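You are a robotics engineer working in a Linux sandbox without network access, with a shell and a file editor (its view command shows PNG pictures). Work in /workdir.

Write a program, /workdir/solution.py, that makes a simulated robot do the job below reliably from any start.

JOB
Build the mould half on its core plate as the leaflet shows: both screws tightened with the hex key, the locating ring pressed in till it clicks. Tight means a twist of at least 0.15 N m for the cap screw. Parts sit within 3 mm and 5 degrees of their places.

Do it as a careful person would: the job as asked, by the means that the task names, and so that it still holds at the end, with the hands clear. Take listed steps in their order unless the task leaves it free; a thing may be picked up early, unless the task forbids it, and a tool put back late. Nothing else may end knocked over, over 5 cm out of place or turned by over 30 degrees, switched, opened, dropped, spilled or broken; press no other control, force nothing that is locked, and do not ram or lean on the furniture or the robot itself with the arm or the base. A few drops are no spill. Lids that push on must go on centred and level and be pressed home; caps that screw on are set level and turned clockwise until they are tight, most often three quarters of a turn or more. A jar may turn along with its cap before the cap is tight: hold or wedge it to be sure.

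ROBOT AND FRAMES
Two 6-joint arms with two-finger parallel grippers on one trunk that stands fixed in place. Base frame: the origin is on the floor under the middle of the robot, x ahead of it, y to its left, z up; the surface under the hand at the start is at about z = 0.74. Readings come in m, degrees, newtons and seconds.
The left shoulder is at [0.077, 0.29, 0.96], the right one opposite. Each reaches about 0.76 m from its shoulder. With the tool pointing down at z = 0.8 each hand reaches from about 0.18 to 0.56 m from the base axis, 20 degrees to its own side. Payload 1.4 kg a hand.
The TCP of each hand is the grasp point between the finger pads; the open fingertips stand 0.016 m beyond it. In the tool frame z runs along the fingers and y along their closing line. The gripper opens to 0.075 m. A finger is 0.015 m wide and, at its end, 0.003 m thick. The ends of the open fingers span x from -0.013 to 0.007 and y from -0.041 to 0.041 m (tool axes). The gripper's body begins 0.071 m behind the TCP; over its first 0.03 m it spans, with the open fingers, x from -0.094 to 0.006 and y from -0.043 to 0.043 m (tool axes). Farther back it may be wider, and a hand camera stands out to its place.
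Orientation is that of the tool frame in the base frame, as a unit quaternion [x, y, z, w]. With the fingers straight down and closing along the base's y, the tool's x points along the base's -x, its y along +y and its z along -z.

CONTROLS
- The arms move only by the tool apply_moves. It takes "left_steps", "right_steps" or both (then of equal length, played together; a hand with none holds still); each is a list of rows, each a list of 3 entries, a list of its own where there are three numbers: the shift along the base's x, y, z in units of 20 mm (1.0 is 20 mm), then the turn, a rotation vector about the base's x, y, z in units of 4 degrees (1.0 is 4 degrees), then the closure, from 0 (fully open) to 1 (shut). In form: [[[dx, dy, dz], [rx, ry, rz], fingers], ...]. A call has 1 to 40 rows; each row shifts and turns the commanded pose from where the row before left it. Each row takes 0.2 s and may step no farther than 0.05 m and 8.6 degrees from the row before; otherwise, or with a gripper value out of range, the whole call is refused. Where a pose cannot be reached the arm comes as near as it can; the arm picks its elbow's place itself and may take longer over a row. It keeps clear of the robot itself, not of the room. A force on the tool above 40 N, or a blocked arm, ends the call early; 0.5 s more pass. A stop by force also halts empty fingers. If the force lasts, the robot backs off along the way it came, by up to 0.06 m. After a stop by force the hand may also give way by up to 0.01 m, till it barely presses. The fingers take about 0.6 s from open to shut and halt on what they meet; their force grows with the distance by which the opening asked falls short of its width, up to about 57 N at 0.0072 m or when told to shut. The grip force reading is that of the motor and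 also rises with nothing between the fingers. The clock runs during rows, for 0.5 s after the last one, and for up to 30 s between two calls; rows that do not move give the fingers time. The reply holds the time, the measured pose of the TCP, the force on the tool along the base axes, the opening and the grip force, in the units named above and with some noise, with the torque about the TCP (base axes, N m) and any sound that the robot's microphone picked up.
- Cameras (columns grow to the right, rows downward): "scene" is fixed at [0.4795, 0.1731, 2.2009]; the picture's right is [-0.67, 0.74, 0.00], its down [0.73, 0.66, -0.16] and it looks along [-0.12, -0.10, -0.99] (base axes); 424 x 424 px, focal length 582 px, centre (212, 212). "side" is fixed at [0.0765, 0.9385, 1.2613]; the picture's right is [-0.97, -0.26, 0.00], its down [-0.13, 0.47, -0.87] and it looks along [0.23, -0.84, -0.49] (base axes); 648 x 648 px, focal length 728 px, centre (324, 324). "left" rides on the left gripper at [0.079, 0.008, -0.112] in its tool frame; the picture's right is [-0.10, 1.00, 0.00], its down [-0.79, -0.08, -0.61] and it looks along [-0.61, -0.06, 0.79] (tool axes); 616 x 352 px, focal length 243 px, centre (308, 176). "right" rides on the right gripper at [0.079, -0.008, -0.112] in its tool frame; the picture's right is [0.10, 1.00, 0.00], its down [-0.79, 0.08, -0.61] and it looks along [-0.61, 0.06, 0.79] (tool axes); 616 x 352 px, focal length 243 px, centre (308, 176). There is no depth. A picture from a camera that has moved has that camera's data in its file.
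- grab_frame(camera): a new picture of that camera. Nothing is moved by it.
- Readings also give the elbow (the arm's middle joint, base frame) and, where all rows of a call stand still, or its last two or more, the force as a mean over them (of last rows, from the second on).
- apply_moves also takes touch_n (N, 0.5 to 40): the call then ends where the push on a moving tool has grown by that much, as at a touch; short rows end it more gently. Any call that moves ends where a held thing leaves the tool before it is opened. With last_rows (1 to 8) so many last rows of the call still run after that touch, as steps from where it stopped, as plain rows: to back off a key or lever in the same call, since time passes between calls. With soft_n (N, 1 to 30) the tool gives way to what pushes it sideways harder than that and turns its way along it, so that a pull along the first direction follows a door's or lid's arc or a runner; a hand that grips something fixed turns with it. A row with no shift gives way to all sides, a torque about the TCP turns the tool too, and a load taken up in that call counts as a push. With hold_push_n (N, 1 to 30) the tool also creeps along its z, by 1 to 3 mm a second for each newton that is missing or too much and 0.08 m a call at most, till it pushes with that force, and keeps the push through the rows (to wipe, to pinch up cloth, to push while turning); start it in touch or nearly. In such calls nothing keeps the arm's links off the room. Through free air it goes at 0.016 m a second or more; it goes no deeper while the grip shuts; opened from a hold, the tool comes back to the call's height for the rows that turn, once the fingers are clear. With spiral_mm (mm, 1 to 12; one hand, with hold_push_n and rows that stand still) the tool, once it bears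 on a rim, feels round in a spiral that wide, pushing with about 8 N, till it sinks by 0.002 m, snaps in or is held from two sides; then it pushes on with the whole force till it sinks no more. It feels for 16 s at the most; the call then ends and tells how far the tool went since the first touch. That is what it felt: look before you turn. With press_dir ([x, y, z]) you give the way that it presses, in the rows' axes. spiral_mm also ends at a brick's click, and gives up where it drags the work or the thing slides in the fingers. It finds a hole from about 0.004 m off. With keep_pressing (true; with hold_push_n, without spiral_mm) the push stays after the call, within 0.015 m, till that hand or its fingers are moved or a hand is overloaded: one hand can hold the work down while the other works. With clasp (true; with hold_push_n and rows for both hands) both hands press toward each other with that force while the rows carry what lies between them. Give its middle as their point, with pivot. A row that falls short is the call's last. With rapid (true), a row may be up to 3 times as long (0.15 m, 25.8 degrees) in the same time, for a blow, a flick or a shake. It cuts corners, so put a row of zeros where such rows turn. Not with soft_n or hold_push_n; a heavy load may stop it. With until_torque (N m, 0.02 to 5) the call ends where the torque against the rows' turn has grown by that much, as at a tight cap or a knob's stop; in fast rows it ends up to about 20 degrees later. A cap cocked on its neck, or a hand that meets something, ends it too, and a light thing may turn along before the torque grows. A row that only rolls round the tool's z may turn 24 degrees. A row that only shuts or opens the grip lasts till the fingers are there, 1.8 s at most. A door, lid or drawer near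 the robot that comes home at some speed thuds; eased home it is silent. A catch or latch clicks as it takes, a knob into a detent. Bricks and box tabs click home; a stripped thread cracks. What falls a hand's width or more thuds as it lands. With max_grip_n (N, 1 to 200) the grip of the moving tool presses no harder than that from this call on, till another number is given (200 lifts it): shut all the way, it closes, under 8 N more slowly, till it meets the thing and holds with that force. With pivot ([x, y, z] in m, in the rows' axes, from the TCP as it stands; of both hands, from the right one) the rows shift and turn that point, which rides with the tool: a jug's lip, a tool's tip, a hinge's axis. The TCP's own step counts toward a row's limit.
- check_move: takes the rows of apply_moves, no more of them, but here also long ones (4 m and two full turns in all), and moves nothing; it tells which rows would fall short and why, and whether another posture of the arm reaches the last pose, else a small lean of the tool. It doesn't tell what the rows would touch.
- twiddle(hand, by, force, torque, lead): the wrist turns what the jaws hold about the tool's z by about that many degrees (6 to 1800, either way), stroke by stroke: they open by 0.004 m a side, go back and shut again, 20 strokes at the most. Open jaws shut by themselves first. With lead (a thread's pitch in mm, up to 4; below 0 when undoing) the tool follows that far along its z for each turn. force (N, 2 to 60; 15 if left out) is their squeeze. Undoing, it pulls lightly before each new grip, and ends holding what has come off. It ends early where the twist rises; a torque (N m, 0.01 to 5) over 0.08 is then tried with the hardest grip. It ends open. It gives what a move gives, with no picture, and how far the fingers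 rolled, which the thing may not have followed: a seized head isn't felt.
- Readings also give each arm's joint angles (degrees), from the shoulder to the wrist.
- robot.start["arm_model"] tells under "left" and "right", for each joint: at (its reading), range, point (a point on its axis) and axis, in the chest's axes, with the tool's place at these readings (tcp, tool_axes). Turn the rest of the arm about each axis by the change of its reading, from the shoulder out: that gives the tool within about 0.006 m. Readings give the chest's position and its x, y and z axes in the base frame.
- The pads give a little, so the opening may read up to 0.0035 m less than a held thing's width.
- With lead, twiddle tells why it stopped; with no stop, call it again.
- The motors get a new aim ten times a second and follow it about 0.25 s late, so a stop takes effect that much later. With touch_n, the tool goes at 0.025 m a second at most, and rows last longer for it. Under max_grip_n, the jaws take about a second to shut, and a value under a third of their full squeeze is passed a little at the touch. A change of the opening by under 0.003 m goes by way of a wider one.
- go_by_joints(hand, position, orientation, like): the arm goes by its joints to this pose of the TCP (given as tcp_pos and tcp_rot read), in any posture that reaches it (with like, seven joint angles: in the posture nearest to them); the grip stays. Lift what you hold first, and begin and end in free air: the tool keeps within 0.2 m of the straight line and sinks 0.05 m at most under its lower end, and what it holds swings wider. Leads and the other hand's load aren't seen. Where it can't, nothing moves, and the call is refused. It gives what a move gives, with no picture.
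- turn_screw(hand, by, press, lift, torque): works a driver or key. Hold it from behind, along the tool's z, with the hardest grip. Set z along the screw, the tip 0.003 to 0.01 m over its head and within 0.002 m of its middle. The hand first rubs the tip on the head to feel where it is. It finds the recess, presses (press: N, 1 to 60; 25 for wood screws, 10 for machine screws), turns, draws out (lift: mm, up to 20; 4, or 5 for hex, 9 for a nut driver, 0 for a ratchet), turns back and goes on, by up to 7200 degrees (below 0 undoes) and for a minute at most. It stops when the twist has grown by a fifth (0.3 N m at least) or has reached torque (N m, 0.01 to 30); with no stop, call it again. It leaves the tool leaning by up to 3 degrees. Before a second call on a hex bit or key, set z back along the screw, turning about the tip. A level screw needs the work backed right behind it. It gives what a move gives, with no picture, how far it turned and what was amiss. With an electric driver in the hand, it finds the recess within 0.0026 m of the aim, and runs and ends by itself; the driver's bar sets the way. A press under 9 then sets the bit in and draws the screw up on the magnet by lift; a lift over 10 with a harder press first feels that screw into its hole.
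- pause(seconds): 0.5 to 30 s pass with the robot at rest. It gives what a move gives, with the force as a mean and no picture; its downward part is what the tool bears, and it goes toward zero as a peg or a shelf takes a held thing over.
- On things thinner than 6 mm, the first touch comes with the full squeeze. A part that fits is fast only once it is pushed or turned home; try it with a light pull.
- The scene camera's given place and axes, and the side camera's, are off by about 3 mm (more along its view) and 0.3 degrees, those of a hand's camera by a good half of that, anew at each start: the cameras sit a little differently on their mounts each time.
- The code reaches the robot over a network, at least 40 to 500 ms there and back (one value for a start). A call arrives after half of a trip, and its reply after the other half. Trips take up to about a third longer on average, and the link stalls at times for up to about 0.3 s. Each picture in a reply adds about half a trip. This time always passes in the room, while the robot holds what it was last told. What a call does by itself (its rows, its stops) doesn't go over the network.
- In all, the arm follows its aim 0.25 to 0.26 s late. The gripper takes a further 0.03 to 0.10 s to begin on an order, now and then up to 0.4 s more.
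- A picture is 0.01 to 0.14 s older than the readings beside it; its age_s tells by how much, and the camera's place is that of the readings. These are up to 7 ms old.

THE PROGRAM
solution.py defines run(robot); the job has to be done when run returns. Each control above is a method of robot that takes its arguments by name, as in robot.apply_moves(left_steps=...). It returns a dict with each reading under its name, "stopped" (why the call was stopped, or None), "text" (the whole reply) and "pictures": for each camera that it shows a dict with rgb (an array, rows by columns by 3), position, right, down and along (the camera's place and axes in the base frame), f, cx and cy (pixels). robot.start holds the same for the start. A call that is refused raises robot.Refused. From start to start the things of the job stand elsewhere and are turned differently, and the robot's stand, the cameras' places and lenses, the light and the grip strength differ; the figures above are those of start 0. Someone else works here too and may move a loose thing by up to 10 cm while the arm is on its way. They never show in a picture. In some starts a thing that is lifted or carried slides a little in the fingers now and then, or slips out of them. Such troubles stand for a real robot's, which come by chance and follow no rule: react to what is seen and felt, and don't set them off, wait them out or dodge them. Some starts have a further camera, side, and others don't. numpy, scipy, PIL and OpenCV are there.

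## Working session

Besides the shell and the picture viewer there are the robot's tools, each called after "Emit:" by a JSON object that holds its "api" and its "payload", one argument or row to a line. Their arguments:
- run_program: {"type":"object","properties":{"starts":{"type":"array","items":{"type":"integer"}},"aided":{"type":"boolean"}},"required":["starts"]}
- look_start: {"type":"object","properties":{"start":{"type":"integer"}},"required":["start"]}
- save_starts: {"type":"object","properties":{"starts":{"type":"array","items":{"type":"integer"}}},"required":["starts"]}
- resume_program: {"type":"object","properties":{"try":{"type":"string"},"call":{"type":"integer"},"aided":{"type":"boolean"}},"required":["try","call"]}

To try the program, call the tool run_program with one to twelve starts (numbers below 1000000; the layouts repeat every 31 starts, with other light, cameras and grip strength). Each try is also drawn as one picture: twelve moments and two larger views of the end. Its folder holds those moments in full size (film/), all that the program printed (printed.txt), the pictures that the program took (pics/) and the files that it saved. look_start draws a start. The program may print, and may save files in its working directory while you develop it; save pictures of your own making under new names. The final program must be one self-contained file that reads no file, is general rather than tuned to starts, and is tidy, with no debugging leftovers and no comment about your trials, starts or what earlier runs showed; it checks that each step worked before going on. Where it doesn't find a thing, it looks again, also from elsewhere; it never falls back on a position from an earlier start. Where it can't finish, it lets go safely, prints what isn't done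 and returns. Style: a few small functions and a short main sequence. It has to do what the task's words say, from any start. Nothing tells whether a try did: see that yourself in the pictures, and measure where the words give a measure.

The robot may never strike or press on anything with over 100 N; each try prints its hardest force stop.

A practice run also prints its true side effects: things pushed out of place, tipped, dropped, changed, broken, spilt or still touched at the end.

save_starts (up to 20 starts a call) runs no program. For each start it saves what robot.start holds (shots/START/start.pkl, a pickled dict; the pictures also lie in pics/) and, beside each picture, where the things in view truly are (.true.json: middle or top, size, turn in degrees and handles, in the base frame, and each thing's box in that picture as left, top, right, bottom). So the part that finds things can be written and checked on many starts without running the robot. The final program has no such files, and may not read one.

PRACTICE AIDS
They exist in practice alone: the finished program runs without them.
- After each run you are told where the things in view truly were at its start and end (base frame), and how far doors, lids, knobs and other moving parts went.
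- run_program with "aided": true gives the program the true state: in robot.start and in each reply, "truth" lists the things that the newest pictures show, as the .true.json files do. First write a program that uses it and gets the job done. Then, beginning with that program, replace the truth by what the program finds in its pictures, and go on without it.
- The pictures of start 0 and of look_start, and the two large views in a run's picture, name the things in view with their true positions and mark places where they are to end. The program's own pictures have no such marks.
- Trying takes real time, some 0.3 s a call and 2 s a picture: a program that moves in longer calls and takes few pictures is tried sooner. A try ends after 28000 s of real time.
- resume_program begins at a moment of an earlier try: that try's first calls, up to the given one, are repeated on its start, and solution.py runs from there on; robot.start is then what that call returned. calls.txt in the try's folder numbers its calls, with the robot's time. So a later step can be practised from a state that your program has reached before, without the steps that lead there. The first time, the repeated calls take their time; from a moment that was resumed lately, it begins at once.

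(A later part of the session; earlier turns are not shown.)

```bash
cd /workdir; cat src/f_arm.py src/g_world.py
```

```text
# ---------------------------------------------------------------- moving an arm

class Arm:
    """One arm. Poses are true poses of the tool; joint angles are as the motors read them."""
    STIFFNESS = np.array([80, 80, 80, 40, 10, 10]) * RAD
    LAG = np.array([0.19, 0.36, 0.29, 0.22, 0.18, 0.22])

    def __init__(self, world, name, side):
        self.world, self.name, self.side = world, name, side
        self.tool = Tool(world.belief, side)
        self.mount = shift(79.1, 8 * side, -112.4) @ turn(Z, 90 + 5.6 * side) @ turn(X, -37.73)
        self.camera = Frame(world.belief, (2, 2, 2.5, 0.2, 0.2, 0.2), self.mount, self.tool)
        self.parking = solve(turn(Z, 75 * side) @ shift(270, 0, 50) @ turn(Y, 170))
        self.fingers = Thing(world.belief, 'fingers', Kind(gripper_shape(OPENING)))
        self.fingers.put(self.tool, twist((0.25, 0, -2.33, 0, -0.25, 0)), spread_of(np.full(6, 0.02)))
        self.held, self.hold, self.closure, self.bias = None, None, 0.0, np.zeros(3)
        self.note(world.robot.start)
        self.aim, self.lead = self.tool.joints, np.zeros(6)

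    def note(self, reply):
        pose = shift(*np.multiply(reply[self.name + '_tcp_pos'], 1000) + self.bias)
        pose[:3, :3] = Rotation.from_quat(reply[self.name + '_tcp_rot']).as_matrix()
        self.tool.read(solve(inv(self.tool.shoulder) @ pose))
        self.opening, self.reply = 1000 * reply[self.name + '_gripper_width'], reply

    def note_camera(self, picture):
        """Takes the joint angles from a picture's data, and brings later readings in line with them."""
        pose = picture.told @ inv(self.mount)
        self.bias += 0.3 * (pose[:3, 3] - np.multiply(self.reply[self.name + '_tcp_pos'], 1000) - self.bias)
        self.tool.read(solve(inv(self.tool.shoulder) @ pose))

    def bodies(self):
        """The shapes of the arm with their poses."""
        poses = self.tool.links()
        return [(gripper_shape(round(self.opening)), poses[-1])] + [(s, poses[i]) for i, s in LINK_SHAPES.items()]

    def rows(self, path, leading):
        """The rows for a path; leading, each joint is sent ahead by as much as its friction holds it back."""
        orders = [self.aim + self.lead]
        for joints in path:
            self.lead = leading * np.clip(self.lead + 5 * (joints - self.aim), -self.LAG, self.LAG)
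            self.aim = joints
            step = gap(links(orders[-1])[-1], links(joints + self.lead)[-1])
            pieces = int(max(norm(step[:3]) / 48, norm(step[3:]) / 8.4))
            orders += list(np.linspace(orders[-1], joints + self.lead, 2 + pieces + pieces // 2)[1:])
        poses = links(np.array(orders))[-1]
        shifts = np.diff(poses[:, :3, 3], axis=0) / 20
        turns = Rotation.from_matrix((poses[1:] @ inv(poses[:-1]))[:, :3, :3]).as_rotvec() / RAD / 4
        return [[a, b, self.closure] for a, b in zip(shifts.tolist(), turns.tolist())]

    def follow(self, path, leading=True, **options):
        """Runs through joint angles, a row for each."""
        rows = self.rows(np.clip(path, JOINT_LOW - 1, JOINT_HIGH + 1), leading)
        for first in range(0, len(rows), 40):
            self.note(self.world.robot.apply_moves(**{self.name + '_steps': rows[first:first + 40]}, **options))
            self.world.sounds += str(self.reply.get('heard', ''))
            log('  HEARD', self.reply['heard']) if 'heard' in self.reply else 0
            if self.reply['stopped']:
                self.aim, self.lead = self.tool.joints, np.zeros(6)
            if self.held and (self.opening < self.hold.width - 7 or 'left the tool' in self.reply['text']):
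                thing, self.held = self.held, None
                thing.attach(None)
                thing.lost = thing.fallen = True
                log('  SLIP', thing.pose[:3, 3], self.reply['stopped'])
                raise Trouble(f'the {thing.name} slipped out of the fingers')
            if self.reply['stopped']:
                raise Stopped(f"the {self.name} arm was {self.reply['stopped']}")

    def settle(self, path, swing=0.7):
        """Follows a path in free air and rocks the joints at its end, so that friction leaves them on their aim."""
        rocking = np.outer(swing * np.array([1, -0.85, 0.7, -0.55, 0.4, -0.25, 0, 0]), (1, 1, -1, 1.5, 1.5, 1.5))
        self.follow(np.vstack([path, path[-1] + rocking]), leading=False)
        miss = self.tool.joints - self.aim
        self.aim = self.aim + miss * np.clip(abs(miss) / 0.5, 0.3, 1)

    def relax(self):
        """Takes all push off the tool."""
        self.follow([self.tool.joints], leading=False)

    def grip(self, opening):
        self.closure = float(np.clip(1 - opening / OPENING, 0, 1))
        self.follow([self.aim] * 3, leading=False)

    def strain(self, poses):
        return strain(solve(inv(self.tool.base.pose) @ poses) - self.tool.offset.value)

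    def price(self, poses, terrain, opening=OPENING):
        """How bad each pose is for this arm; 1000 or more where it cannot be taken."""
        total = self.strain(poses)
        fine = total < 1000
        total[fine] += terrain.cost(poses[fine], hand_points(round(opening), self.side))
        return total

    def points(self):
        """Points on the hand and on what it holds, in tool axes."""
        points = hand_points(round(self.opening), self.side)
        return np.vstack([points, carry(self.held.local, self.held.shape.edges[:200, :3])]) if self.held else points

    def route(self, goal):
        """A clear path to given joint angles, high over the table unless it is short."""
        terrain, points = self.world.terrain(), self.points()
        ends = np.array([self.tool.pose_at(self.aim), self.tool.pose_at(goal)])
        clearance = carry(ends, points)[..., Z].min(1) - TABLE
        ways, options = [[self.aim, goal]] if norm((ends[1] - ends[0])[:2, 3]) < 30 else [], []
        for level, shrink in ((115, 1), (140, 1), (180, 1), (140, 0.85), (200, 0.85), (260, 0.7), (300, 1)):
            vias = inv(self.tool.base.pose) @ shift(z=np.maximum(level - clearance, 0) * [[0.3], [0.6], [1]]) @ ends
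            vias[2, :, :2, 3] *= shrink
            vias = np.clip(solve(vias) - self.tool.errors(goal), JOINT_LOW + (2, 2, 8, 1, 2, 2), JOINT_HIGH - 1)
            ways.append([self.aim, *vias[:, 0], *vias[::-1, 1], goal])
        for corners in ways:
            poses = shift(z=-6) @ self.tool.base.pose @ links(glide(corners, 10) + self.tool.errors(goal))[-1]
            away = norm((poses[:, None] - ends)[..., :3, 3], axis=2).min(1) > 8
            options.append((terrain.cost(poses[away], points).sum() + 2 * len(options), corners))
            if options[-1][0] < 8:
                break
        price, corners = min(options, key=lambda option: option[0])
        log('  route', len(options), price) if price > 500 else None
        if price >= 4000:
            raise Trouble(f'the {self.name} arm finds no clear way')
        return glide(corners, 30 if self.held else 42)

    def travel(self, pose, settle=False):
        """Goes to a pose through free air, with the other arm out of the way."""
        for other in self.world.arms:
            if other is not self:
                other.park()
        path = self.route(self.tool.joints_for(pose))
        if settle:
            self.settle(path)
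        else:
            self.follow(np.vstack([path, path[-1]]), leading=False)
            miss = self.tool.joints - self.aim
            self.aim = self.aim + miss - np.clip(miss, -0.8, 0.8)

    def straight(self, pose, pace):
        """The path along a straight line to a pose."""
        steps = np.outer((0.75, 0.5, 0.25, 0), gap(pose, self.tool.pose_at(self.aim)))
        return glide([self.aim] + [self.tool.joints_for(via) for via in pose @ twist(steps)], pace)

    def rise(self, height, pace=8):
        self.follow(self.straight(shift(z=height) @ self.tool.pose_at(self.aim), pace))

    def draw_clear(self):
        """Rises till the hand and what it holds are above all that stands near them."""
        points, terrain = carry(self.tool.pose, self.points()), self.world.terrain()
        depth = (terrain.height(points, 2) + 12 - points[:, Z]).max()
        if depth > 0:
            self.relax()
            self.rise(min(depth, 100) + 6, 5)

    def lower(self, pose):
        """Goes straight down to a pose and makes up for the joints' lag."""
        self.follow(self.straight(pose, 4))
        for _ in range(3):
            if (self.tool.pose - pose)[Z, 3] > 0.8:
                self.follow([self.aim + self.tool.joints_for(pose) - self.tool.joints])

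    def pressing(self, joints, point, force):
        """The aim at which the soft joints, held at these angles, press a point down with so many newtons."""
        twists = adjoint(shift(*-point)) @ screws(self.tool.base.pose @ np.array(links(joints + self.tool.errors(joints))))
        return joints - force * twists[Z] / RAD / 1000 / self.STIFFNESS

    def park(self):
        if abs(self.aim - self.parking).max() > 3:
            self.follow(self.route(self.parking), leading=False)


# ---------------------------------------------------------------- the world as seen

ON_TABLE = (5, 5, 0.1, 0.05, 0.05, 4)
IN_HOLE = spread_of((0.3, 0.3, 0.4, 0.6, 0.6, 1))
# A sudden change that a thing may have undergone: its likeliest twist, and a covariance.
Jolt = collections.namedtuple('Jolt', 'step spread')


def along(way, farthest):
    """The jolt of a thing that has moved some distance one way."""
    step = np.r_[way, 0, 0, 0] * farthest
    return Jolt(0.55 * step, np.outer(step, step) / 11 + spread_of((0.2, 0.2, 0.2, 0.3, 0.3, 0.2)))


def evidence(match):
    return (match.support - 0.45) * match.share if match else 0


class World:
    """The arms and the things, kept up to date from pictures."""

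    def __init__(self, robot):
        self.robot, self.belief = robot, Belief()
        self.arms = [Arm(self, 'left', 1), Arm(self, 'right', -1)]
        self.overhead = Frame(self.belief, (3, 3, 5, 0.3, 0.3, 0.3), Picture(robot.start['pictures']['scene']).told)
        self.things = [Thing(self.belief, name, kind) for name, kind in KINDS.items() for _ in kind.seats or [None]]
        self.leaflet, self.core, self.rack = self.things[:3]
        self.spots, self.sounds = [], ''
        for name, places in RACK_PLACES.items():
            for thing, place in zip(self.named(name), places):
                thing.put(self.rack, place, IN_HOLE + spread_of((0, 0, 0, 0.5, 0.5, 3)))
                thing.lost, thing.holes[self.rack] = False, place

    def named(self, name):
        return [thing for thing in self.things if thing.name == name]

    def nearer_arm(self, spot):
        return min(self.arms, key=lambda arm: norm(arm.tool.shoulder[:3, 3] - spot))

    def known(self):
        return [thing for thing in self.things if thing.known]

    def missing(self):
        return [thing for thing in self.things if thing.lost]

    def terrain(self, *without):
        without += tuple(arm.held for arm in self.arms)
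        return Terrain([(t.shape, t.pose) for t in self.known() if t not in without] + [(BEAM, np.eye(4))])

    def look(self, arm=None, doubted=None, jolts=(), discover=True):
        """Takes a picture with an arm's camera or the scene's, and learns from it."""
        name, camera = (arm.name, arm.camera) if arm else ('scene', self.overhead)
        picture = Picture(self.robot.grab_frame(camera=name)['pictures'][name])
        if arm:
            arm.note_camera(picture)
            if arm.opening > OPENING - 0.7:
                self.track(picture, camera, arm.fingers)
            if arm.held:
                arm.held.doubt(spread_of((0.05, 0.03, 0.1, 0.15, 0.15, 0.1), arm.hold.pinch))
        self.note_blockers(picture, camera)
        picture.white, pose = table_colour(picture, camera.pose), camera.pose
        scale = {t: picture.focal / norm((t.pose - pose)[:3, 3]) for t in self.known() if t is not self.leaflet}
        for thing in sorted(scale, key=lambda t: (t is doubted, -scale[t] * len(t.shape.edges))):
            near = scale[thing] > 0.55 or not arm
            thing.seen = self.track(picture, camera, thing, jolts if thing is doubted else ()) if near else None
            if thing.seen is False and not thing.parent and arm and discover:
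                thing.lost, thing.fallen = True, len(self.spots) > 0
                log('  LOST', thing.name, np.array(thing.match[2:]))
            if norm(gap(pose, camera.pose)) > 3:
                pose = camera.pose
                self.note_blockers(picture, camera)
        if discover and self.missing():
            self.revisit(picture, camera)
            self.discover(picture, camera)
        return picture

    def note_blockers(self, picture, camera):
        picture.blockers, back = [], inv(camera.pose)
        for arm in self.arms:
            own = camera is arm.camera
            for shape, pose in arm.bodies()[:1] if own else arm.bodies():
                picture.block(arm, shape, back @ pose, 1.2 if own else 15)
        picture.block(self, BEAM, back, 8)
        for thing in self.known():
            picture.block(thing, thing.shape, back @ thing.pose, 8 if thing is self.leaflet else -0.6)

    def track(self, picture, camera, thing, jolts=()):
        """Fits a thing where it is expected: True if it is there, False if not, None if that can't be told."""
        pose, jacobian = inv(camera.pose) @ thing.pose, thing.relative_to(camera)
        ray = np.r_[inv(pose)[:3, 3], 0, 0, 0]
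        blur = np.outer(ray, ray) * (0.25 * norm(ray) / picture.focal / thing.shape.size.max()) ** 2
        spread = jacobian @ self.belief.cov @ jacobian.T + blur + spread_of([norm(ray) / 2000] * 3 + [0.05] * 3)
        match, change = picture.match(thing.shape, pose, spread, thing), Jolt(np.zeros(6), 0)
        for jolt in jolts:
            other = picture.match(thing.shape, pose @ twist(jolt.step), spread + jolt.spread, thing)
            if evidence(other) > max(evidence(match), 0) + 0.06 and other.surprise < 12:
                log('  jolt', thing.name, other.step + jolt.step, np.array([match.support if match else 0, other.support]))
                match, change = other, jolt
        thing.match = match
        if not match:
            return None
        alike = isinstance(thing.parent, Tool) or looks_like(picture, thing, pose @ twist(change.step + match.step))
        if match.surprise > 50 or match.support < (0.7 if alike is False else 0.52 if thing.fallen else 0.33):
            return False if match.share > 0.55 else None
        if thing.lost and not alike:
            return None
        thing.local = thing.local @ twist(change.step)
        thing.doubt(change.spread)
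        self.belief.correct(jacobian, spread + change.spread, match.step, match.gain)
        return True if match.share > 0.15 else None

    def revisit(self, picture, camera):
        """Looks for missing things in the holes that they came from or were bound for."""
        for thing in self.missing():
            for base, seat in thing.holes.items():
                near = picture.focal > 0.75 * norm((base.pose @ seat - camera.pose)[:3, 3])
                if near and thing.lost and base.known and not any(t.sits(base, seat, 99) for t in self.named(thing.name)):
                    last = thing.pose
                    thing.put(base, seat, IN_HOLE + spread_of((0, 0, 0.5, 0, 0, 15 * (base is self.rack))))
                    thing.seen = self.track(picture, camera, thing, [along((0, 0, 1), thing.kind.gates[0])])
                    log('  revisit', thing.name, base.name, thing.seen, thing.match and np.array(thing.match[2:]))
                    thing.lost = thing.fallen = not thing.seen
                    if thing.lost:
                        thing.put(None, last, IN_HOLE)

    def levels(self, thing):
        """The heights over the table at which a thing may have come to rest."""
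        tops = [carry(t.pose, t.shape.solids[0])[:, Z].max() - TABLE for t in self.known()
                if t.shape.size[X] > 100 and t is not self.leaflet and norm((t.pose - thing.pose)[:2, 3]) < 300]
        return sorted({0, *np.round(tops)}) if thing.fallen else [0]

    def discover(self, picture, camera):
        """Looks for the things that are missing."""
        self.note_blockers(picture, camera)
        for owner, shape, back, _, _ in picture.blockers:
            picture.cover(shape, inv(back), owner in self.things[1:] and any(t.fallen for t in self.missing()))
        for name in dict.fromkeys(thing.name for thing in self.missing()):
            spare = sorted((thing for thing in self.named(name) if thing.lost), key=lambda thing: not thing.fallen)
            load = [(thing.shape, thing.local) for thing in self.things if thing.parent is spare[0] and not thing.lost]
            shape = joined([(spare[0].shape, np.eye(4))] + load) if load else spare[0].shape
            rests = [shift(z=level) @ rest for level in self.levels(spare[0]) for rest in spare[0].rests(spare[0].fallen)]
            for thing, pose in zip(spare, sightings(picture, camera.pose, spare[0], shape, rests, self.terrain())):
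                thing.put(None, pose, spread_of(freedom(thing), level_axes(pose)))
                thing.lost = False
                thing.seen = thing is self.leaflet or self.track(picture, camera, thing)
                log('  found', thing.name, pose[:3, 3], pose[:3, Z], thing.match and np.array(thing.match[2:]))
                self.note_blockers(picture, camera)
                picture.cover(shape, inv(camera.pose) @ thing.pose)


def freedom(thing):
    """How well a resting thing's place is known at first sight: a plate that fell may lean on something."""
    return np.add(ON_TABLE, np.multiply((0, 0, 3, 2.5, 2.5, 0), thing.fallen and thing.flat))


def sightings(picture, camera, thing, shape, rests, terrain):
    """The poses at which a picture shows such a thing at rest, the clearest first."""
    found, free = [], freedom(thing) > 1
    for rest in rests:
        axes, level = level_axes(rest), TABLE + carry(rest, shape.corners)[:, Z].min()
        spread = spread_of(np.maximum(freedom(thing) * 0.8, (0, 0, 1, 0.4, 0.4, 0)), axes)
        for pose in guesses(picture, camera, shape, rest, lambda middles: abs(terrain.height(middles) - level) < 2.5):
            match = picture.match(shape, inv(camera) @ pose, spread)
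            score = match.support * match.share ** 0.3 - 0.05 * (level > TABLE + 1) if match and match.share > 0.55 else 0
            if score > (0.42 if thing.name == 'leaflet' else 0.56):
                pose = pose @ axes @ twist(adjoint(inv(axes)) @ match.step * free) @ inv(axes)
                taken = np.mean(terrain.height(carry(pose, shape.body)) > level + 2)
                if looks_like(picture, thing, inv(camera) @ pose) and taken < 0.3:
                    same_way = thing.name != 'core plate' or pose[:3, X] @ thing.pose[:3, X] > 0
                    found.append((score, pose if same_way else pose @ turn(Z, 180)))
    poses = [pose for _, pose in sorted(found, key=lambda item: -item[0])]
    middles = [carry(pose, shape.corners).mean(0) for pose in poses]
    return [pose for i, pose in enumerate(poses) if all(norm(middles[i] - m) > 0.9 * shape.size[Y] for m in middles[:i])]


def viewpoints(arm, spot, distances=(200, 250, 310)):
    """Poses, with their prices, from which an arm's camera has a free view of a spot."""
    heading = np.angle(complex(*(spot - arm.tool.shoulder[:3, 3])[:2])) / RAD
    yaw, tilt, bearing, distance = (a.ravel() for a in np.meshgrid(range(-90, 91, 30), (0, 15, 30, 45), (12, 22), distances))
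    ahead = shift(distance * np.sin(bearing * RAD) - 79, 0, 112 - distance * np.cos(bearing * RAD))
    poses = shift(*spot) @ turn(Z, heading + yaw) @ turn(Y, 180 - tilt) @ ahead
    prices = arm.price(shift(z=-25) @ poses, arm.world.terrain()) + strain(arm.tool.joints_for(poses))
    good = (prices < 5) & (poses[:, Z, 3] > TABLE + 140)
    return poses[good], prices[good]


def calibrate(arm, spot, count=6):
    """Looks at a spot from poses as different as can be, which shows the arm's errors."""
    poses, prices = viewpoints(arm, spot, (200, 250, 310, 380))
    if not len(poses):
        return
    joints = arm.tool.joints_for(poses)
    novelty = 1e4 - abs(joints[:, 5]) - 10 * prices - 0.2 * abs(poses[:, Z, 3] - TABLE - 180)
    for turn_number in range(min(count, len(poses))):
        best = novelty.argmax()
        arm.travel(poses[best], settle=not turn_number)
        arm.world.look(arm, discover=turn_number > 0)
        novelty = np.minimum(novelty, norm((joints - joints[best]) * (1, 1, 1, 1, 1, 0.5), axis=1))


def survey(arm, rings=((400, 12), (260, 0))):
    """Sweeps an arm's camera over its side of the table."""
    for way, (radius, tilt) in zip(itertools.cycle(BOTH), rings):
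        for swing in (-40, -5, 30, 65)[::way]:
            pose = arm.tool.shoulder @ turn(Z, swing * arm.side) @ shift(radius, 0, -15) @ turn(Y, 180 - tilt)
            if arm.world.missing() and arm.price(pose[None], arm.world.terrain())[0] < 2.4:
                arm.travel(pose)
                arm.world.look(arm)


def peer(world, spot, doubted=None, jolts=()):
    """Looks at a spot from near by with the nearer arm's camera, each time from elsewhere."""
    arm = world.nearer_arm(spot)
    poses, prices = viewpoints(arm, spot)
    if len(poses):
        arm.travel(poses[np.argmin(prices + poses[:, Z, 3] / 30 + RANDOM.uniform(0, 3, len(poses)))])
        world.look(arm, doubted, jolts)


def park_arms(world):
    for arm in world.arms:
        arm.park()


def search(world, found, spot=None):
    """Looks near a spot, from above and all over the table, until found() holds."""
    def from_above():
        park_arms(world)
        world.look()
    near = [] if spot is None else [functools.partial(peer, world, np.r_[spot[:2] + aside, TABLE])
                                    for aside in ((0, 0), (0, 0), (70, 70), (-70, 70), (-70, -70), (70, -70))]
    sweeps = [functools.partial(survey, arm, rings) for rings in (((400, 12), (260, 0)), ((480, 30), (330, 0), (190, -5)))
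              for arm in world.arms]
    for attempt in near[:2] + [from_above] + near[2:] + sweeps:
        if not found():
            attempt()
```

```bash
cd /workdir; cat src/h_plan.py src/i_handle.py
```

```text
# ---------------------------------------------------------------- choosing grips

Grip = collections.namedtuple('Grip', 'pinch pose width opening price')
DROPS = np.array([0, 2, 5, 8, 10.5, 12, 14, 18])
REGRIP = 7
STEEP = (0, -12, 10, 20, 30, 38, 45, 52, 57, 64)
ASKEW = (-165, -150, -135, -115, -100, -85, -70, -55, -45, -35, -25, 72, 85, 100, 115, 135, 150, 165, 180)


def fingertips(tilt):
    """For fingers that lean so far and end on a level: the height of their pads, and the tool's pose from there."""
    cos, sin = np.cos(tilt * RAD), np.sin(tilt * RAD)
    return shift(z=5.6 * abs(cos) + max(6.3 * sin, -8.5 * sin)), turn(Y, 180 - tilt) @ shift(z=-11.5)


def grips(thing):
    """The ways to hold a thing; pinch lies upright between the fingertips, pose is the tool's."""
    found = []
    for number, (width, height, yaw, offsets) in enumerate(thing.kind.pinches):
        backs = (0, 2.8) if not thing.upright and width < 15 else (0,)
        for x, tilt, back in itertools.product(offsets, STEEP if thing.upright else STEEP + ASKEW, backs):
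            pads, tool = fingertips(tilt)
            pinch = turn(Z, yaw) @ shift(x, 0, height) @ pads
            if height > 0 or abs(tilt) > 110:
                found.append(Grip(pinch, pinch @ tool @ shift(z=-back), width, min(OPENING, width + (14 if thing.round else 20)),
                                  number + abs(x) / 4 + 3 * (width > 60) + back))
    return found


def access(arm, terrain, poses, grip, rise, drops=DROPS[:1]):
    """The prices of holding a thing at poses and above them, for each height at which it is let go."""
    tools = poses @ grip.pose
    leaning = (np.arccos(np.clip(-tools[:, Z, Z], -1, 1)) / RAD / 35) ** 2 + 1000 * (abs(tools[:, Z, Y]) > 0.2)
    return (arm.price(shift(z=drops) @ tools[:, None], terrain, grip.opening) + 0.3 * drops
            + (arm.strain(shift(z=rise) @ tools) + leaning + grip.price / 2)[:, None])


def headroom(thing):
    """How far a thing has to rise to come free."""
    return thing.kind.gates[0] + 15 if thing.parent else 20


def seating(thing, base, seat):
    """The price, for an arm and a grip, of putting a thing into a seat on another one."""
    return lambda arm, grip, terrain: access(arm, terrain, base.pose @ seat @ thing.symmetries, grip,
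                                             thing.kind.gates[0] + 15, DROPS).min()


def plan(world, thing, use):
    """An arm, a grip and a turn of the thing that suit its use, and a stop for a new grip if it needs one."""
    terrain, ways = world.terrain(thing), list(itertools.product(world.arms, grips(thing)))

    def prices(pose, rise):
        return np.array([access(arm, terrain, pose @ thing.symmetries, grip, rise)[:, 0] for arm, grip in ways])
    taking = prices(thing.pose, headroom(thing))
    using = np.array([use(arm, grip, terrain) for arm, grip in ways])
    stops, onward = [None], using[None]
    if (taking.min(1) + using).min() > using.min() + REGRIP + 3:
        stops += free_stops(world, thing, terrain, not thing.upright)
        there = np.array([prices(stop, 20).min(1) for stop in stops[1:]]).reshape(-1, len(ways))
        for _ in range(3):
            onward = np.vstack([using, there + REGRIP + (there + onward.min(0)).min(1, keepdims=True)])
    totals = taking.min(1) + onward
    if totals.min() >= 1000:
        raise OutOfReach(f'no arm can bring the {thing.name} to its place')
    stop, way = np.unravel_index(totals.argmin(), totals.shape)
    log('plan', thing.name, ways[way][0].name, 'tilt %.0f x %.0f w %d' % (np.degrees(np.arctan2(-ways[way][1].pose[2, 0], -ways[way][1].pose[2, 2])), ways[way][1].pinch[0, 3], ways[way][1].width), 'price %.1f take %.1f use %.1f' % (totals.min(), taking[way].min(), using.min()), 'RELAY %s' % stops[stop][:3, 3] if stop else '')
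    return *ways[way], thing.symmetries[taking[way].argmin()], stops[stop]


def free_stops(world, thing, terrain, toppled, count=16):
    """Poses on free table, amid the places where things have stood, in which a thing can be set down.

    One that has toppled may also be let go leaning, so that it tips into the next attitude by itself.
    """
    stops, shoulders = [], np.array([flat(arm.tool.shoulder[:3, 3]) for arm in world.arms])
    first, second = (shoulders[abs(shoulders - flat(t.pose[:3, 3])).argmin()] for t in (thing, world.core))
    rests = thing.rests(toppled)
    if toppled and thing.kind.falls and thing.name not in RACK_PLACES:
        rests += [thing.resting(turn(Y, lean)) for lean in (11, -11, 100)[:2 + (thing.pose[Z, Z] < -0.9)]]
    for rest in rests:
        corners = carry(rest, thing.shape.corners)
        spots = RANDOM.dirichlet(np.full(len(world.spots), 0.15), 1500) @ world.spots
        poses = shift(spots.real, spots.imag, TABLE) @ turn(Z, RANDOM.uniform(0, 360, len(spots)))
        ground = skin(Shape([box(*np.ptp(corners, axis=0)[:2] + 50, 0, 1, *corners.mean(0)[:2])]), 12)
        free = (terrain.height(carry(poses, ground)) == TABLE).all(1)
        awkward = np.maximum(abs(abs(spots - first) - 430), abs(abs(spots - second) - 430))
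        order = np.argsort(awkward + RANDOM.uniform(0, 2000, len(spots)) * (awkward > 110) + RANDOM.uniform(0, 4000, len(spots)))
        stops += list(poses[order[free[order]][:count]] @ rest)
    return stops


# ---------------------------------------------------------------- taking and setting down

def confirm(arm, thing, grip):
    """Looks whether a thing is still where it was, with room for the fingers."""
    before = thing.pose
    nudged = Jolt(np.zeros(6), spread_of(freedom(thing), level_axes(before)))
    arm.world.look(arm, thing, [] if thing.parent else [nudged])
    log('  confirm', thing.seen, thing.match and np.array(thing.match[2:]), gap(before, thing.pose)) if not thing.seen or thing.match.support < .6 or norm(gap(before, thing.pose)[:3]) > 1 else 0
    if not thing.known or norm(gap(before, thing.pose)) > 12:
        raise Moved(f'the {thing.name} is not where it was')
    if arm.price((shift(z=2) @ thing.pose @ grip.pose)[None], arm.world.terrain(thing), grip.opening - 4)[0] >= 1000:
        raise Moved(f'there is no room to take the {thing.name}')


def take(arm, thing, grip, turned):
    """Grips a thing and lifts it free."""
    thing.rebase(turned)
    above = carry(thing.pose, thing.shape.corners)[:, Z].max() - (thing.pose @ grip.pinch)[Z, 3] + 16
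    arm.closure = 1 - grip.opening / OPENING
    arm.travel(shift(z=above + 35) @ thing.pose @ grip.pose)
    confirm(arm, thing, grip)
    for _ in range(3):
        arm.settle(arm.straight(shift(z=above) @ thing.pose @ grip.pose, 12))
        confirm(arm, thing, grip)
        if norm((arm.tool.pose - thing.pose @ grip.pose)[:2, 3]) < 1.8:
            break
    arm.lower(thing.pose @ grip.pose)
    arm.grip(0)
    log('  width %.1f' % arm.opening, gap(thing.pose @ grip.pinch, arm.tool.pose @ inv(grip.pose) @ grip.pinch))
    if not -4 < arm.opening - grip.width < 2:
        arm.grip(grip.opening)
        arm.rise(above)
        thing.attach(None)
        thing.lost = thing.fallen = True
        raise Trouble(f'the fingers missed the {thing.name}')
    lift = headroom(thing)
    note_grip(arm, thing, grip)
    arm.rise(lift + 8)
    check_hold(arm)


def note_grip(arm, thing, grip):
    """From now on the thing rides with the tool; the jaws have centred and squared it."""
    squared = np.array([0, 1, 0, 1, 0, 1])
    thing.attach(arm.tool)
    thing.rebase(grip.pinch)
    thing.local = thing.local @ twist(gap(thing.local, inv(grip.pose) @ grip.pinch) * squared)
    thing.doubt(spread_of((0.4, 0.4, 0.3, 0.8, 1.2 + 2 * thing.fallen, 0.6)), keep=1 - squared)
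    thing.rebase(inv(grip.pinch))
    arm.held, arm.hold, thing.fallen = thing, grip, False


def check_hold(arm):
    """Looks how the held thing sits in the fingers: it may have slid down or swung."""
    thing, before = arm.held, arm.held.local
    swung = Jolt(np.zeros(6), spread_of((0.3, 0.3, 0.3, 2, 1.5, 0.5), arm.hold.pinch))
    arm.world.look(arm, thing, [swung, along(-thing.pose[Z, :3], 10)])
    log('  hold', thing.seen, thing.match and np.array(thing.match[2:]), gap(before, thing.local)) if not thing.seen or thing.match.support < .55 or norm(gap(before, thing.local)) > .9 else 0


def line_up(arm, target, height, tolerance=0.8):
    """Brings the held thing to a height over its target, as exactly as the camera shows."""
    thing = arm.held
    for attempt in range(7):
        pose = shift(z=height) @ target() @ inv(thing.local)
        if norm((pose - arm.tool.pose)[:2, 3]) > 25 or norm(gap(pose, arm.tool.pose)[3:]) > 25:
            arm.travel(shift(z=20) @ pose, settle=True)
        else:
            arm.settle(arm.straight(pose, 10))
        check_hold(arm)
        miss = gap(shift(z=height) @ target(), thing.pose)
        aside = norm(miss[:2]) + abs(miss[5]) * RAD * thing.shape.size[X] / 3
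        if aside < tolerance * 1.25 ** attempt and abs(miss[Z]) < 4:
            log('  line', attempt, miss) if attempt > 2 else 0
            return
    raise Trouble(f'the {thing.name} cannot be lined up')


def wiggle(arm, target, radius, force):
    """Moves the held thing round in growing circles, tapping it down."""
    thing = arm.held
    foot = target() @ shift(z=gap(target(), thing.pose)[Z] - 0.5)
    phase = np.arange(26) * 0.8
    size = radius * np.minimum(np.linspace(0.2, 1.15, 26), np.linspace(8, 0, 26))
    swings = np.c_[np.cos(phase), np.sin(phase), 0 * phase, 0.2 * np.cos(0.6 * phase), 0.2 * np.sin(0.6 * phase),
                   0.4 * np.sin(1.45 * phase)]
    path = arm.tool.joints_for(foot @ twist(swings * size[:, None]) @ inv(thing.local))
    pushes = itertools.cycle((force, force, 0))
    arm.follow([arm.pressing(joints, foot[:3, 3], push) for joints, push in zip(path, pushes)])


def sink(arm, target, floor, enough):
    """Lowers the held thing gate by gate, working it in where it catches; gives the height that it gets to."""
    thing, stuck = arm.held, 0
    height = gap(target(), thing.pose)[Z]
    while height > (enough if stuck else floor + 1.8) and stuck < 4:
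        gate = next((gate for gate in thing.kind.gates if gate < height + 4.5), 0)
        aim = max(min(gate, height + 2) - 7, height - 25, floor - 1)
        arm.follow(arm.straight(target() @ shift(z=aim - 0.5) @ inv(thing.local), 3))
        log('  sink to %.0f' % aim, gap(target(), thing.pose))
        if gap(target(), thing.pose)[Z] > aim + 2.8:
            wiggle(arm, target, 2.5 + 1.3 * stuck, 1.6 + 0.3 * stuck)
            log('  wiggled', gap(target(), thing.pose))
        before, height = height, gap(target(), thing.pose)[Z]
        stuck = stuck + 1 if height > before - 1.5 else 0
    return height


def let_go(arm, parent, local, spread, jolts=()):
    """Opens the fingers, rises, and sees whether the thing is where it should now be."""
    thing, arm.held = arm.held, None
    thing.put(parent, local, spread)
    thing.seen = None
    arm.relax()
    arm.grip(arm.hold.opening)
    arm.rise(50, 10)
    arm.world.look(arm, thing, jolts)
    log('  left', thing.seen, thing.match and np.array(thing.match[2:]), gap(local, thing.local))
    for _ in range(2):
        if not thing.seen and thing.known:
            peer(arm.world, carry(thing.pose, thing.shape.solids[0]).mean(0), thing, jolts)
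            log('  peered', thing.seen, thing.match and np.array(thing.match[2:]), gap(local, thing.local))
    if not thing.seen:
        thing.attach(None)
        thing.lost = thing.fallen = True


def best_turn(arm, pose, rise, drops):
    """The turn of the held thing, and the height for letting go, that suit the arm best at a pose."""
    thing = arm.held
    slid = shift(z=max(0, rotate(pose, (inv(thing.local) - arm.hold.pose)[:3, 3])[Z]))
    prices = access(arm, arm.world.terrain(), slid @ pose @ thing.symmetries, arm.hold, rise, drops)
    turned, drop = np.unravel_index(prices.argmin(), prices.shape)
    log('  PRICE', prices.min()) if prices.min() > 100 else 0
    return thing.symmetries[turned], drops[drop]


def set_down(arm, stop):
    """Puts the held thing on the table."""
    thing, stop = arm.held, stop @ best_turn(arm, stop, 20, DROPS[:1])[0]
    line_up(arm, lambda: stop, 14, 4)
    arm.lower(shift(z=-0.5) @ stop @ inv(thing.local))
    thing.lost = thing.fallen = stop[Z, Z] < 0.999
    let_go(arm, None, stop, spread_of(ON_TABLE, level_axes(stop)))


def fit(arm, base, seat):
    """Puts the held thing into its seat on another one."""
    thing, gates = arm.held, arm.held.kind.gates
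    thing.holes[base] = seat

    def target():
        if not base.known:
            raise Trouble(f'the {base.name} is not where it was')
        return base.pose @ seat @ turned @ shift(*aside * arm.hold.pinch[:3, X])
    for aside in (0, 2, -2):
        turned, _ = best_turn(arm, base.pose @ seat, gates[0] + 15, DROPS)
        line_up(arm, target, gates[0] + 7)
        drop = best_turn(arm, base.pose @ seat, gates[0] + 15, DROPS)[1]
        enough = np.clip(gates[-1] - 4, drop + 2.5, drop + 8)
        height = sink(arm, target, drop, enough)
        if height < max(enough, gates[0] - 25, 5) and norm(gap(target(), thing.pose)[:2]) < 10:
            return let_go(arm, base, seat @ turned, IN_HOLE, [along((0, 0, 1), max(height, 0) + 4)])
        arm.relax()
        arm.rise(gates[0] + 14 - height, 4)
        thing.doubt(spread_of((0.5, 0.2, 0.5, 1, 2.5, 0.3), arm.hold.pinch))
    raise Trouble(f'the {thing.name} does not go in')


def press(world, thing, force):
    """Presses on a thing's top with the fingertips, and looks how far it has gone."""
    opening = {'locating ring': 21, 'return spring': 11, 'core insert': 9}.get(thing.name, 0 if thing.round else 20)
    top, terrain = thing.pose @ shift(z=thing.shape.top), world.terrain(thing)
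    poses = (top @ thing.symmetries[:, None] @ [np.matmul(*fingertips(tilt)) for tilt in STEEP]).reshape(-1, 4, 4)
    prices = np.array([arm.price(shift(z=1) @ poses, terrain, opening) + 8 * poses[:, Z, Z]
                       + norm(arm.tool.shoulder - top) / 100 for arm in world.arms])
    if prices.min() > 900:
        raise Trouble(f'no hand can press on the {thing.name}')
    arm, pose = world.arms[prices.min(1).argmin()], poses[prices.min(0).argmin()]
    arm.closure = 1 - opening / OPENING
    arm.travel(shift(z=35) @ pose)
    for _ in range(2):
        world.look(arm)
        arm.settle(arm.straight(shift(z=9) @ pose, 10))
    arm.follow(arm.straight(shift(z=-2) @ pose, 3))
    touching = arm.tool.joints_for(shift(z=-2) @ pose)
    log('  touch', (arm.tool.pose - pose)[:3, 3])
    arm.follow(np.linspace(arm.aim, arm.pressing(touching, top[:3, 3], force), 12))
    log('  press', force, (arm.tool.pose - pose)[:3, 3], arm.reply[arm.name + '_ft_force'])
    arm.follow(glide([arm.aim, touching], 10))
    arm.rise(45)
    thing.doubt(spread_of((0.1, 0.1, 2.5, 0.3, 0.3, 0)))
    world.look(arm)
    log('  pressed', thing.seen, thing.local[:3, 3])


def draw_near(world, plate):
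    """Hooks the fingers behind a plate that no grip reaches and draws it toward the nearer arm."""
    arm, terrain = world.nearer_arm(plate.pose[:3, 3]), world.terrain(plate)
    far_side = max(plate.pose @ turn(Z, np.array([90, -90])) @ shift(45, 0, 1.5),
                   key=lambda pose: norm((pose - arm.tool.shoulder)[:2, 3]))
    pulls = far_side @ shift(-np.arange(0, 95, 10))
    free = (terrain.height(carry(pulls @ inv(far_side) @ plate.pose, plate.shape.edges[:, :3])) == TABLE).all(1)
    ways = [pulls[:max(5, free.cumprod().sum())] @ np.matmul(*fingertips(tilt)) for tilt in STEEP]
    way = min(ways, key=lambda poses: arm.price(poses, terrain, 40).max() + 8 * poses[0, Z, Z])
    if arm.price(way, terrain, 40).max() >= 1000:
        raise OutOfReach(f'no arm reaches the {plate.name}')
    log('draw near', len(way))
    arm.closure = 1 - 40 / OPENING
    arm.travel(shift(z=35) @ way[0], settle=True)
    arm.lower(way[0])
    arm.follow(arm.straight(way[-1], 4))
    arm.follow(arm.straight(shift(z=45) @ way[-2], 8))
    plate.lost = True
    world.look(arm)


def put_back(arm, to_rack):
    """Returns the held thing to the rack if it came from there, or else sets it down on free table."""
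    thing, world = arm.held, arm.world
    terrain, home = world.terrain(), thing.holes.get(world.rack)
    if to_rack and home is not None and world.rack.known and seating(thing, world.rack, home)(arm, arm.hold, terrain) < 1000:
        return fit(arm, world.rack, home)
    set_down(arm, min(free_stops(world, thing, terrain, True),
                      key=lambda stop: access(arm, terrain, stop @ thing.symmetries, arm.hold, 20).min() - 20 * (stop[Z, Z] > 0.999)))


def free_hands(world, to_rack=True):
    """Draws the hands clear and puts back what they hold."""
    for arm in world.arms:
        arm.draw_clear()
        if arm.held:
            put_back(arm, to_rack)


def fetch(world, things, use):
    """Takes one of some equal things in a grip that suits its use, setting it down on the way if need be."""
    for arm in world.arms:
        if arm.held in things and use(arm, arm.hold, world.terrain()) < 25:
            return arm
    free_hands(world)
    for _ in range(12):
        thing = find(world, things)
        try:
            arm, grip, turned, stop = plan(world, thing, use)
            take(arm, thing, grip, turned)
            if stop is None:
                return arm
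            set_down(arm, stop)
        except Moved as news:
            print(news)
        except OutOfReach:
            if not thing.flat:
                raise
            draw_near(world, thing)
    raise Trouble(f'the {things[0].name} cannot be taken')


def find(world, things):
    """The first of some equal things that is known; what is missing of them, or the core plate, is looked for."""
    for wanted in (world.core, *(thing.parent or thing for thing in things)):
        search(world, lambda: wanted.known, wanted.pose[:3, 3])
    thing = next((thing for thing in things if thing.known), None)
    if not thing or not world.core.known:
        raise Trouble(f'the {things[0].name if world.core.known else world.core.name} cannot be found')
    return thing
```

```bash
cd /workdir; cat src/j_screw.py src/k_main.py; cat ev.sh lg.sh sm.sh smoke.py; ls; ls runs* 2>/dev/null | head -50
```

```text
# ---------------------------------------------------------------- turning the screws

SOCKET = 5.5
TIGHT = 0.3
PROBES = np.array([(0, 0, 0), (0, 0, 0), (-1.8, 0, 0), (1.8, 0, 0), (0, 1.8, 0), (0, -1.8, 0), (-3.4, 0, 0), (3.4, 0, 0),
                   (-2, 2, 0), (2, -2, 0), (2, 2, 0), (-2, -2, 0)])


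def socket_of(screw):
    """Where the key's tip stands when it is in a screw."""
    return shift(*(screw.pose @ shift(z=screw.shape.top - SOCKET))[:3, 3])


def best_stroke(screw, arm, grip, terrain):
    """The price of the best stroke with the key, the yaw at which it starts, and how far it turns."""
    yaws = np.arange(360, 0, -5)
    prices = np.tile(access(arm, terrain, socket_of(screw) @ turn(Z, yaws), grip, 14)[:, 0], 2)
    options = []
    for span in (195, 135, 75):
        worst = np.lib.stride_tricks.sliding_window_view(prices, span // 5 + 1)[:len(yaws)].max(1)
        options.append((worst.min() + 1500 / span, yaws[worst.argmin()], span))
    return min(options)


def sweep(arm, foot, angles, force, **options):
    """Turns the key clockwise about its tip, pressing it down; gives the tip's offset from where it should be."""
    path = [arm.tool.joints_for(foot @ turn(Z, -angle) @ inv(arm.held.local)) for angle in angles]
    try:
        arm.follow([arm.pressing(joints, foot[:3, 3], force) for joints in path], **options)
    finally:
        log('  turned %.0f' % angles[-1], gap(foot, arm.held.pose), arm.reply[arm.name + '_ft_force'], arm.reply[arm.name + '_moment'], arm.reply['stopped'] or '')
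        pass
    return gap(foot, arm.held.pose)[:3]


def key_angle(arm, foot):
    return (30 - gap(foot, arm.held.pose)[5]) % 360 - 30


def withstands(arm, foot):
    """Twists the key on in small steps; True if the screw holds against a twist well over what counts as tight."""
    for angle in key_angle(arm, foot) + np.arange(1.5, 14, 1.5):
        sweep(arm, foot, [angle] * 3, 4)
        if abs(arm.reply[arm.name + '_moment'][Z]) > TIGHT:
            return True
    return False


def stroke(arm, foot, span):
    """Sets the key into a screw and turns it; gives where its tip sat (None if it missed) and whether it is tight."""
    arm.follow(arm.straight(foot @ shift(z=0.5) @ inv(arm.held.local), 2.5))
    touch, tip = gap(foot, arm.held.pose)[Z], None
    log('  down', gap(foot, arm.held.pose))
    try:
        tip = sweep(arm, foot @ shift(z=min(touch, 3) - 1), np.arange(0, 61, 5), 3, until_torque=TIGHT)
        if tip[Z] > max(2.2, touch - 2.5) or norm(tip[:2]) > 4.5:
            return None, False
        if abs(arm.reply[arm.name + '_moment'][Z]) < TIGHT / 2:
            sweep(arm, foot @ shift(z=tip[Z] - 1), np.arange(65, span + 1, 5), 2.5, until_torque=TIGHT)
        if abs(arm.reply[arm.name + '_moment'][Z]) < TIGHT / 2:
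            return tip, False
    except Stopped:
        pass
    return tip, withstands(arm, foot)


def turn_back(arm, foot):
    """Draws the key out of the screw and turns it back above it."""
    angle, hover = key_angle(arm, foot) - 5, foot @ shift(z=SOCKET + 9)
    sweep(arm, foot, [angle + 3, angle], 0)
    for _ in range(3):
        if gap(foot, arm.held.pose)[Z] < SOCKET + 3:
            arm.rise(SOCKET + 10, 5)
    arm.settle(glide([arm.aim] + [arm.tool.joints_for(hover @ turn(Z, -back) @ inv(arm.held.local))
                                  for back in np.linspace(angle, 0, 12)], 30))


def tighten(world, screw):
    """Turns a screw with the hex key, stroke by stroke, till it is tight."""
    arm = fetch(world, world.named('hex key'), lambda *way: best_stroke(screw, *way)[0])
    _, start, span = best_stroke(screw, arm, arm.hold, world.terrain())
    log('stroke', _, start, span)
    felt, misses = np.zeros(3), 0

    def foot():
        return socket_of(screw) @ turn(Z, start) @ shift(*felt + probe)
    for count in range(20 + 4500 // span):
        probe = rotate(arm.hold.pinch, PROBES[misses])
        if misses or count % 4 == 0:
            screw.doubt(spread_of((0.1, 0.1, 0.8, 0.1, 0.1, 0)))
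            line_up(arm, foot, SOCKET + 8, 0.7)
        tip, tight = stroke(arm, foot(), span)
        log('STROKE', count, misses, 'felt', felt, 'tip', tip, 'screw', screw.local[:3, 3], tight)
        turn_back(arm, foot())
        if tight:
            return check_screw(arm, screw)
        if tip is None:
            misses += 1
        else:
            felt, misses = np.clip(felt + probe + tip * (0.4, 0.4, 0.8), (-4, -4, -8), (4, 4, 8)), 0
        if misses == len(PROBES):
            raise Trouble('the hex key does not find its way into the screw')
    raise Trouble('the cap screw does not get tight')


def check_screw(arm, screw):
    """Sees that a screw's head has come down on the clamp plate."""
    screw.put(screw.parent, shift(*screw.local[:2, 3], 16.8), IN_HOLE)
    arm.world.look(arm, screw, [along((0, 0, 1), 9)])
    log('  screw ends', screw.seen, screw.local[:3, 3], screw.match and np.array(screw.match[2:]))


# ---------------------------------------------------------------- the job

STACK = ('core insert', 'support plate', 'return spring', 'pin retainer', 'sprue puller', 'ejector pin',
         'ejector plate', 'spacer block', 'clamp plate', 'cap screw')


def get_bearings(world):
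    """Finds the things and learns the arms' errors."""
    world.look()
    park_arms(world)
    world.look()
    for arm in world.arms:
        large = [t for t in world.known() if t.shape.size[X] > 100 and t is not world.leaflet]
        if large:
            mark = min(large, key=lambda t: norm((t.pose - arm.tool.shoulder)[:2, 3]) - 250 * (t is world.core))
            calibrate(arm, carry(mark.pose, mark.shape.solids[0]).mean(0))
        survey(arm)
    search(world, lambda: all(thing.known for thing in world.things[1:]))
    world.spots = np.array([flat(t.pose[:3, 3]) for t in world.known() if t is not world.leaflet])


def install(world, name, seat):
    """Puts one part into its seat on the core plate and sees that it sits there."""
    spare, core = [thing for thing in world.named(name) if not thing.fitted], world.core
    slack = 6 if name in ('cap screw', 'locating ring') else 2.2
    for _ in range(4):
        find(world, spare)
        there = [thing for thing in spare if thing.sits(core, seat, 99)]
        for thing in there:
            if thing.sits(core, seat, 12) and not thing.sits(core, seat, slack):
                press(world, thing, 5)
            thing.fitted = thing.sits(core, seat, slack)
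            if thing.fitted:
                return
        fit(fetch(world, there or spare, seating(spare[0], core, seat)), core, seat)
    raise Trouble(f'the {name} does not sit in its place')


def press_ring(world):
    """Presses the locating ring in, harder and harder, till it has clicked."""
    ring = world.named('locating ring')[0]
    for force in (10, 16, 22):
        press(world, ring, force)
        if ('snap' in world.sounds or 'click' in world.sounds) and ring.sits(world.core, ring.kind.seats[0], 2):
            return
    raise Trouble('the locating ring does not click')


def persist(world, step, *arguments):
    """Tries a step several times; True once it has worked."""
    for attempt in range(6):
        try:
            if attempt:
                free_hands(world, to_rack=attempt < 4)
            step(world, *arguments)
            return True
        except (Trouble, world.robot.Refused) as trouble:
            log('TROUBLE')
            print(trouble)
    return False


def run(robot):
    world = World(robot)
    steps = [('finding the parts', get_bearings)]
    steps += [(f'fitting the {name}', install, name, seat) for name in STACK for seat in KINDS[name].seats]
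    steps += [('tightening a cap screw', tighten, screw) for screw in world.named('cap screw')]
    steps += [('putting the hex key back', free_hands),
              ('fitting the locating ring', install, 'locating ring', KINDS['locating ring'].seats[0]),
              ('pressing the locating ring in', press_ring)]
    while steps and persist(world, *steps[0][1:]):
        steps.pop(0)
    persist(world, free_hands)
    persist(world, park_arms)
    print('Not done: ' + ', '.join(step[0] for step in steps) if steps else 'The mould half is built.')
# events of a run: ev.sh 010 [pattern]
for d in runs/$1*; do echo "## $d $(tail -1 $d/out.txt)"; awk -v P="${2:-HEARD|jolt}" '/=== STEP/{s=$4" "$6" "$7; next} /^\[/{n=$1} (/^\[/ && $0~P) || (!/^\[/ && !/^END/ && !/^ /){l=$0; gsub(/  +/," ",l); if(l!=p) print (s!=ls?"<"s"> ":"") (/^\[/?"":n" ") substr(l,1,75); p=l; ls=s}' $d/out.txt; done
# lg.sh run from to
awk -v a=$2 -v b=$3 '/^\[/{n=substr($1,2)+0} n>=a&&n<=b' runs/$1/out.txt | sed 's/  */ /g; s/\[ /[/g; s/ \]/]/g' | sed -E 's/(-?[0-9]+\.[0-9])[0-9]+/\1/g' | cut -c1-${4:-110}
python build.py; (python smoke.py $(seq 0 15) > /tmp/s1 2>&1 & python smoke.py $(seq 16 30) > /tmp/s2 2>&1; wait); cat /tmp/s1 /tmp/s2 | grep -v "^[0-9]* \[\] calls.*\] \[\] False" | cut -c1-200 | head -30; cat /tmp/s1 /tmp/s2 | wc -l
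"""kinematic smoke test: perfect arm, no pictures"""
from tw import *
import traceback
class Refused(Exception): pass
class Kin:
    Refused=Refused
    def __init__(s,w):
        s.w=w; s.start=w.robot.start; s.o=dict(s.start); s.P={a.name:a.tool.shoulder@links(a.aim)[-1] for a in w.arms}; s.t=s.n=s.pics=s.turns=0; s.worst=0; s.low=9999
    def apply_moves(s,**kw):
        s.n+=1; s.o['stopped']=None; s.o['text']=''; s.o['heard']='click'
        for a in s.w.arms:
            rows=kw.get(a.name+'_steps')
            if rows:
                assert len(rows)<=40; P=s.P[a.name]; s.t+=.5+.2*len(rows)
                for d,r,c in rows:
                    if norm(d)*20>50 or norm(r)*4>8.6: raise Refused('row too long %.0f %.1f %s'%(norm(d)*20,norm(r)*4,[f.name for f in traceback.extract_stack()[-5:-1]]))
                    P[:3,3]+=np.multiply(d,20); P[:3,:3]=Rotation.from_rotvec(np.multiply(r,4*RAD)).as_matrix()@P[:3,:3]
                    q=solve(inv(a.tool.shoulder)@P); over=np.maximum(JOINT_LOW+(0,0,2,0,0,0)-q,q-JOINT_HIGH)
                    if over.max()>s.worst: s.worst=over.max(); s.where=(over.argmax(),[f.name for f in traceback.extract_stack()[-6:-2]])
                s.o[a.name+'_tcp_pos']=P[:3,3]/1e3; s.o[a.name+'_tcp_rot']=Rotation.from_matrix(P[:3,:3]).as_quat()
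                s.o[a.name+'_gripper_width']=(G[0].width-1 if c==1 else (1-c)*75)/1e3
        if 'until_torque' in kw:
            s.turns+=1
            if s.turns%6==5: s.o['stopped']='torque'; s.o['left_moment']=s.o['right_moment']=[0,0,.5]
            else: s.o['left_moment']=s.o['right_moment']=[0,0,0]
        s.o['time']=s.t
        return dict(s.o)
G=[None]; _take=lib.take
def take(arm,thing,grip,*a): G[0]=grip; return _take(arm,thing,grip,*a)
_dn=lib.draw_near
def dn(w,p):
    _dn(w,p); a=w.nearer_arm(p.pose[:3,3]); d=10*[l for l in L if l[0]=='draw near'][-1][1]-22
    p.local=min(p.local@shift(y=np.array([d,-d])),key=lambda q:norm((q-a.tool.shoulder)[:2,3])); p.lost=False
lib.draw_near=dn
lib.take=take; L=[]; lib.log=lambda *a:L.append(a)
for n in map(int,sys.argv[1:]) if sys.argv[1:] else range(31):
    w=truthworld(n); w.spots=np.array(w.spots); L.clear()
    for t in w.missing():
        if t is not w.leaflet: t.put(None,free_stops(w,t,w.terrain(),False)[0],np.eye(6)); t.lost=False
    w.robot=r=Kin(w)
    def look(arm=None,*a,**k):
        r.pics+=1
        for t in w.things: t.seen=True; t.match=Match(np.zeros(6),None,1,1,0)
    w.look=look; lib.World=lambda r:w; t0=time.time()
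    import io,contextlib; b=io.StringIO()
    with contextlib.redirect_stdout(b): run(r)
    print(n,[x[:50] for x in dict.fromkeys(b.getvalue().split('\n')) if x and 'is built' not in x],'calls',r.n,'pics',r.pics,'t %.0f cpu %.0f'%(r.t,time.time()-t0),'relays',sum('RELAY' in str(l[-1]) for l in L),[l[3] for l in L if l[0]=='stroke'],[l for l in L if l[0] in('  route','  PRICE')][:3],r.worst>1 and (round(r.worst),r.where),flush=True)
ba.py
bak
build.py
cal0.py
corefits.pkl
cr.py
d2.py
dev.py
dims.py
ed.py
ev.sh
exlib.py
exlib2.py
hs.py
kin0.py
ld.py
lg.sh
lib.py
mont.py
o1
pics
rp.py
runs
sh.py
shots
sm.sh
smoke.py
solution.py
src
start0
stats.py
t1.py
t10.py
t11.py
t12.py
t13.py
t14.py
t15.py
t16.py
t2.py
t3.py
t4.py
t5.py
t6.py
t7.py
t8.py
t9.py
tops.py
tw.py
v
views.pkl
views2.pkl
vis0.py
x_a.py
x_main.py
x_survey.py
x_touch.py
003_start4
004_start4
005_start0
005_start13
005_start4
005_start5
006_start1
006_start4
007_start34
007_start37
007_start41
007_start47
007_start49
007_start51
007_start52
007_start54
007_start57
007_start60
008_start13
008_start4
009_start13
009_start22
009_start4
010_start1
010_start13
010_start14
010_start17
010_start22
010_start25
010_start4
010_start5
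010_start7
010_start9
```

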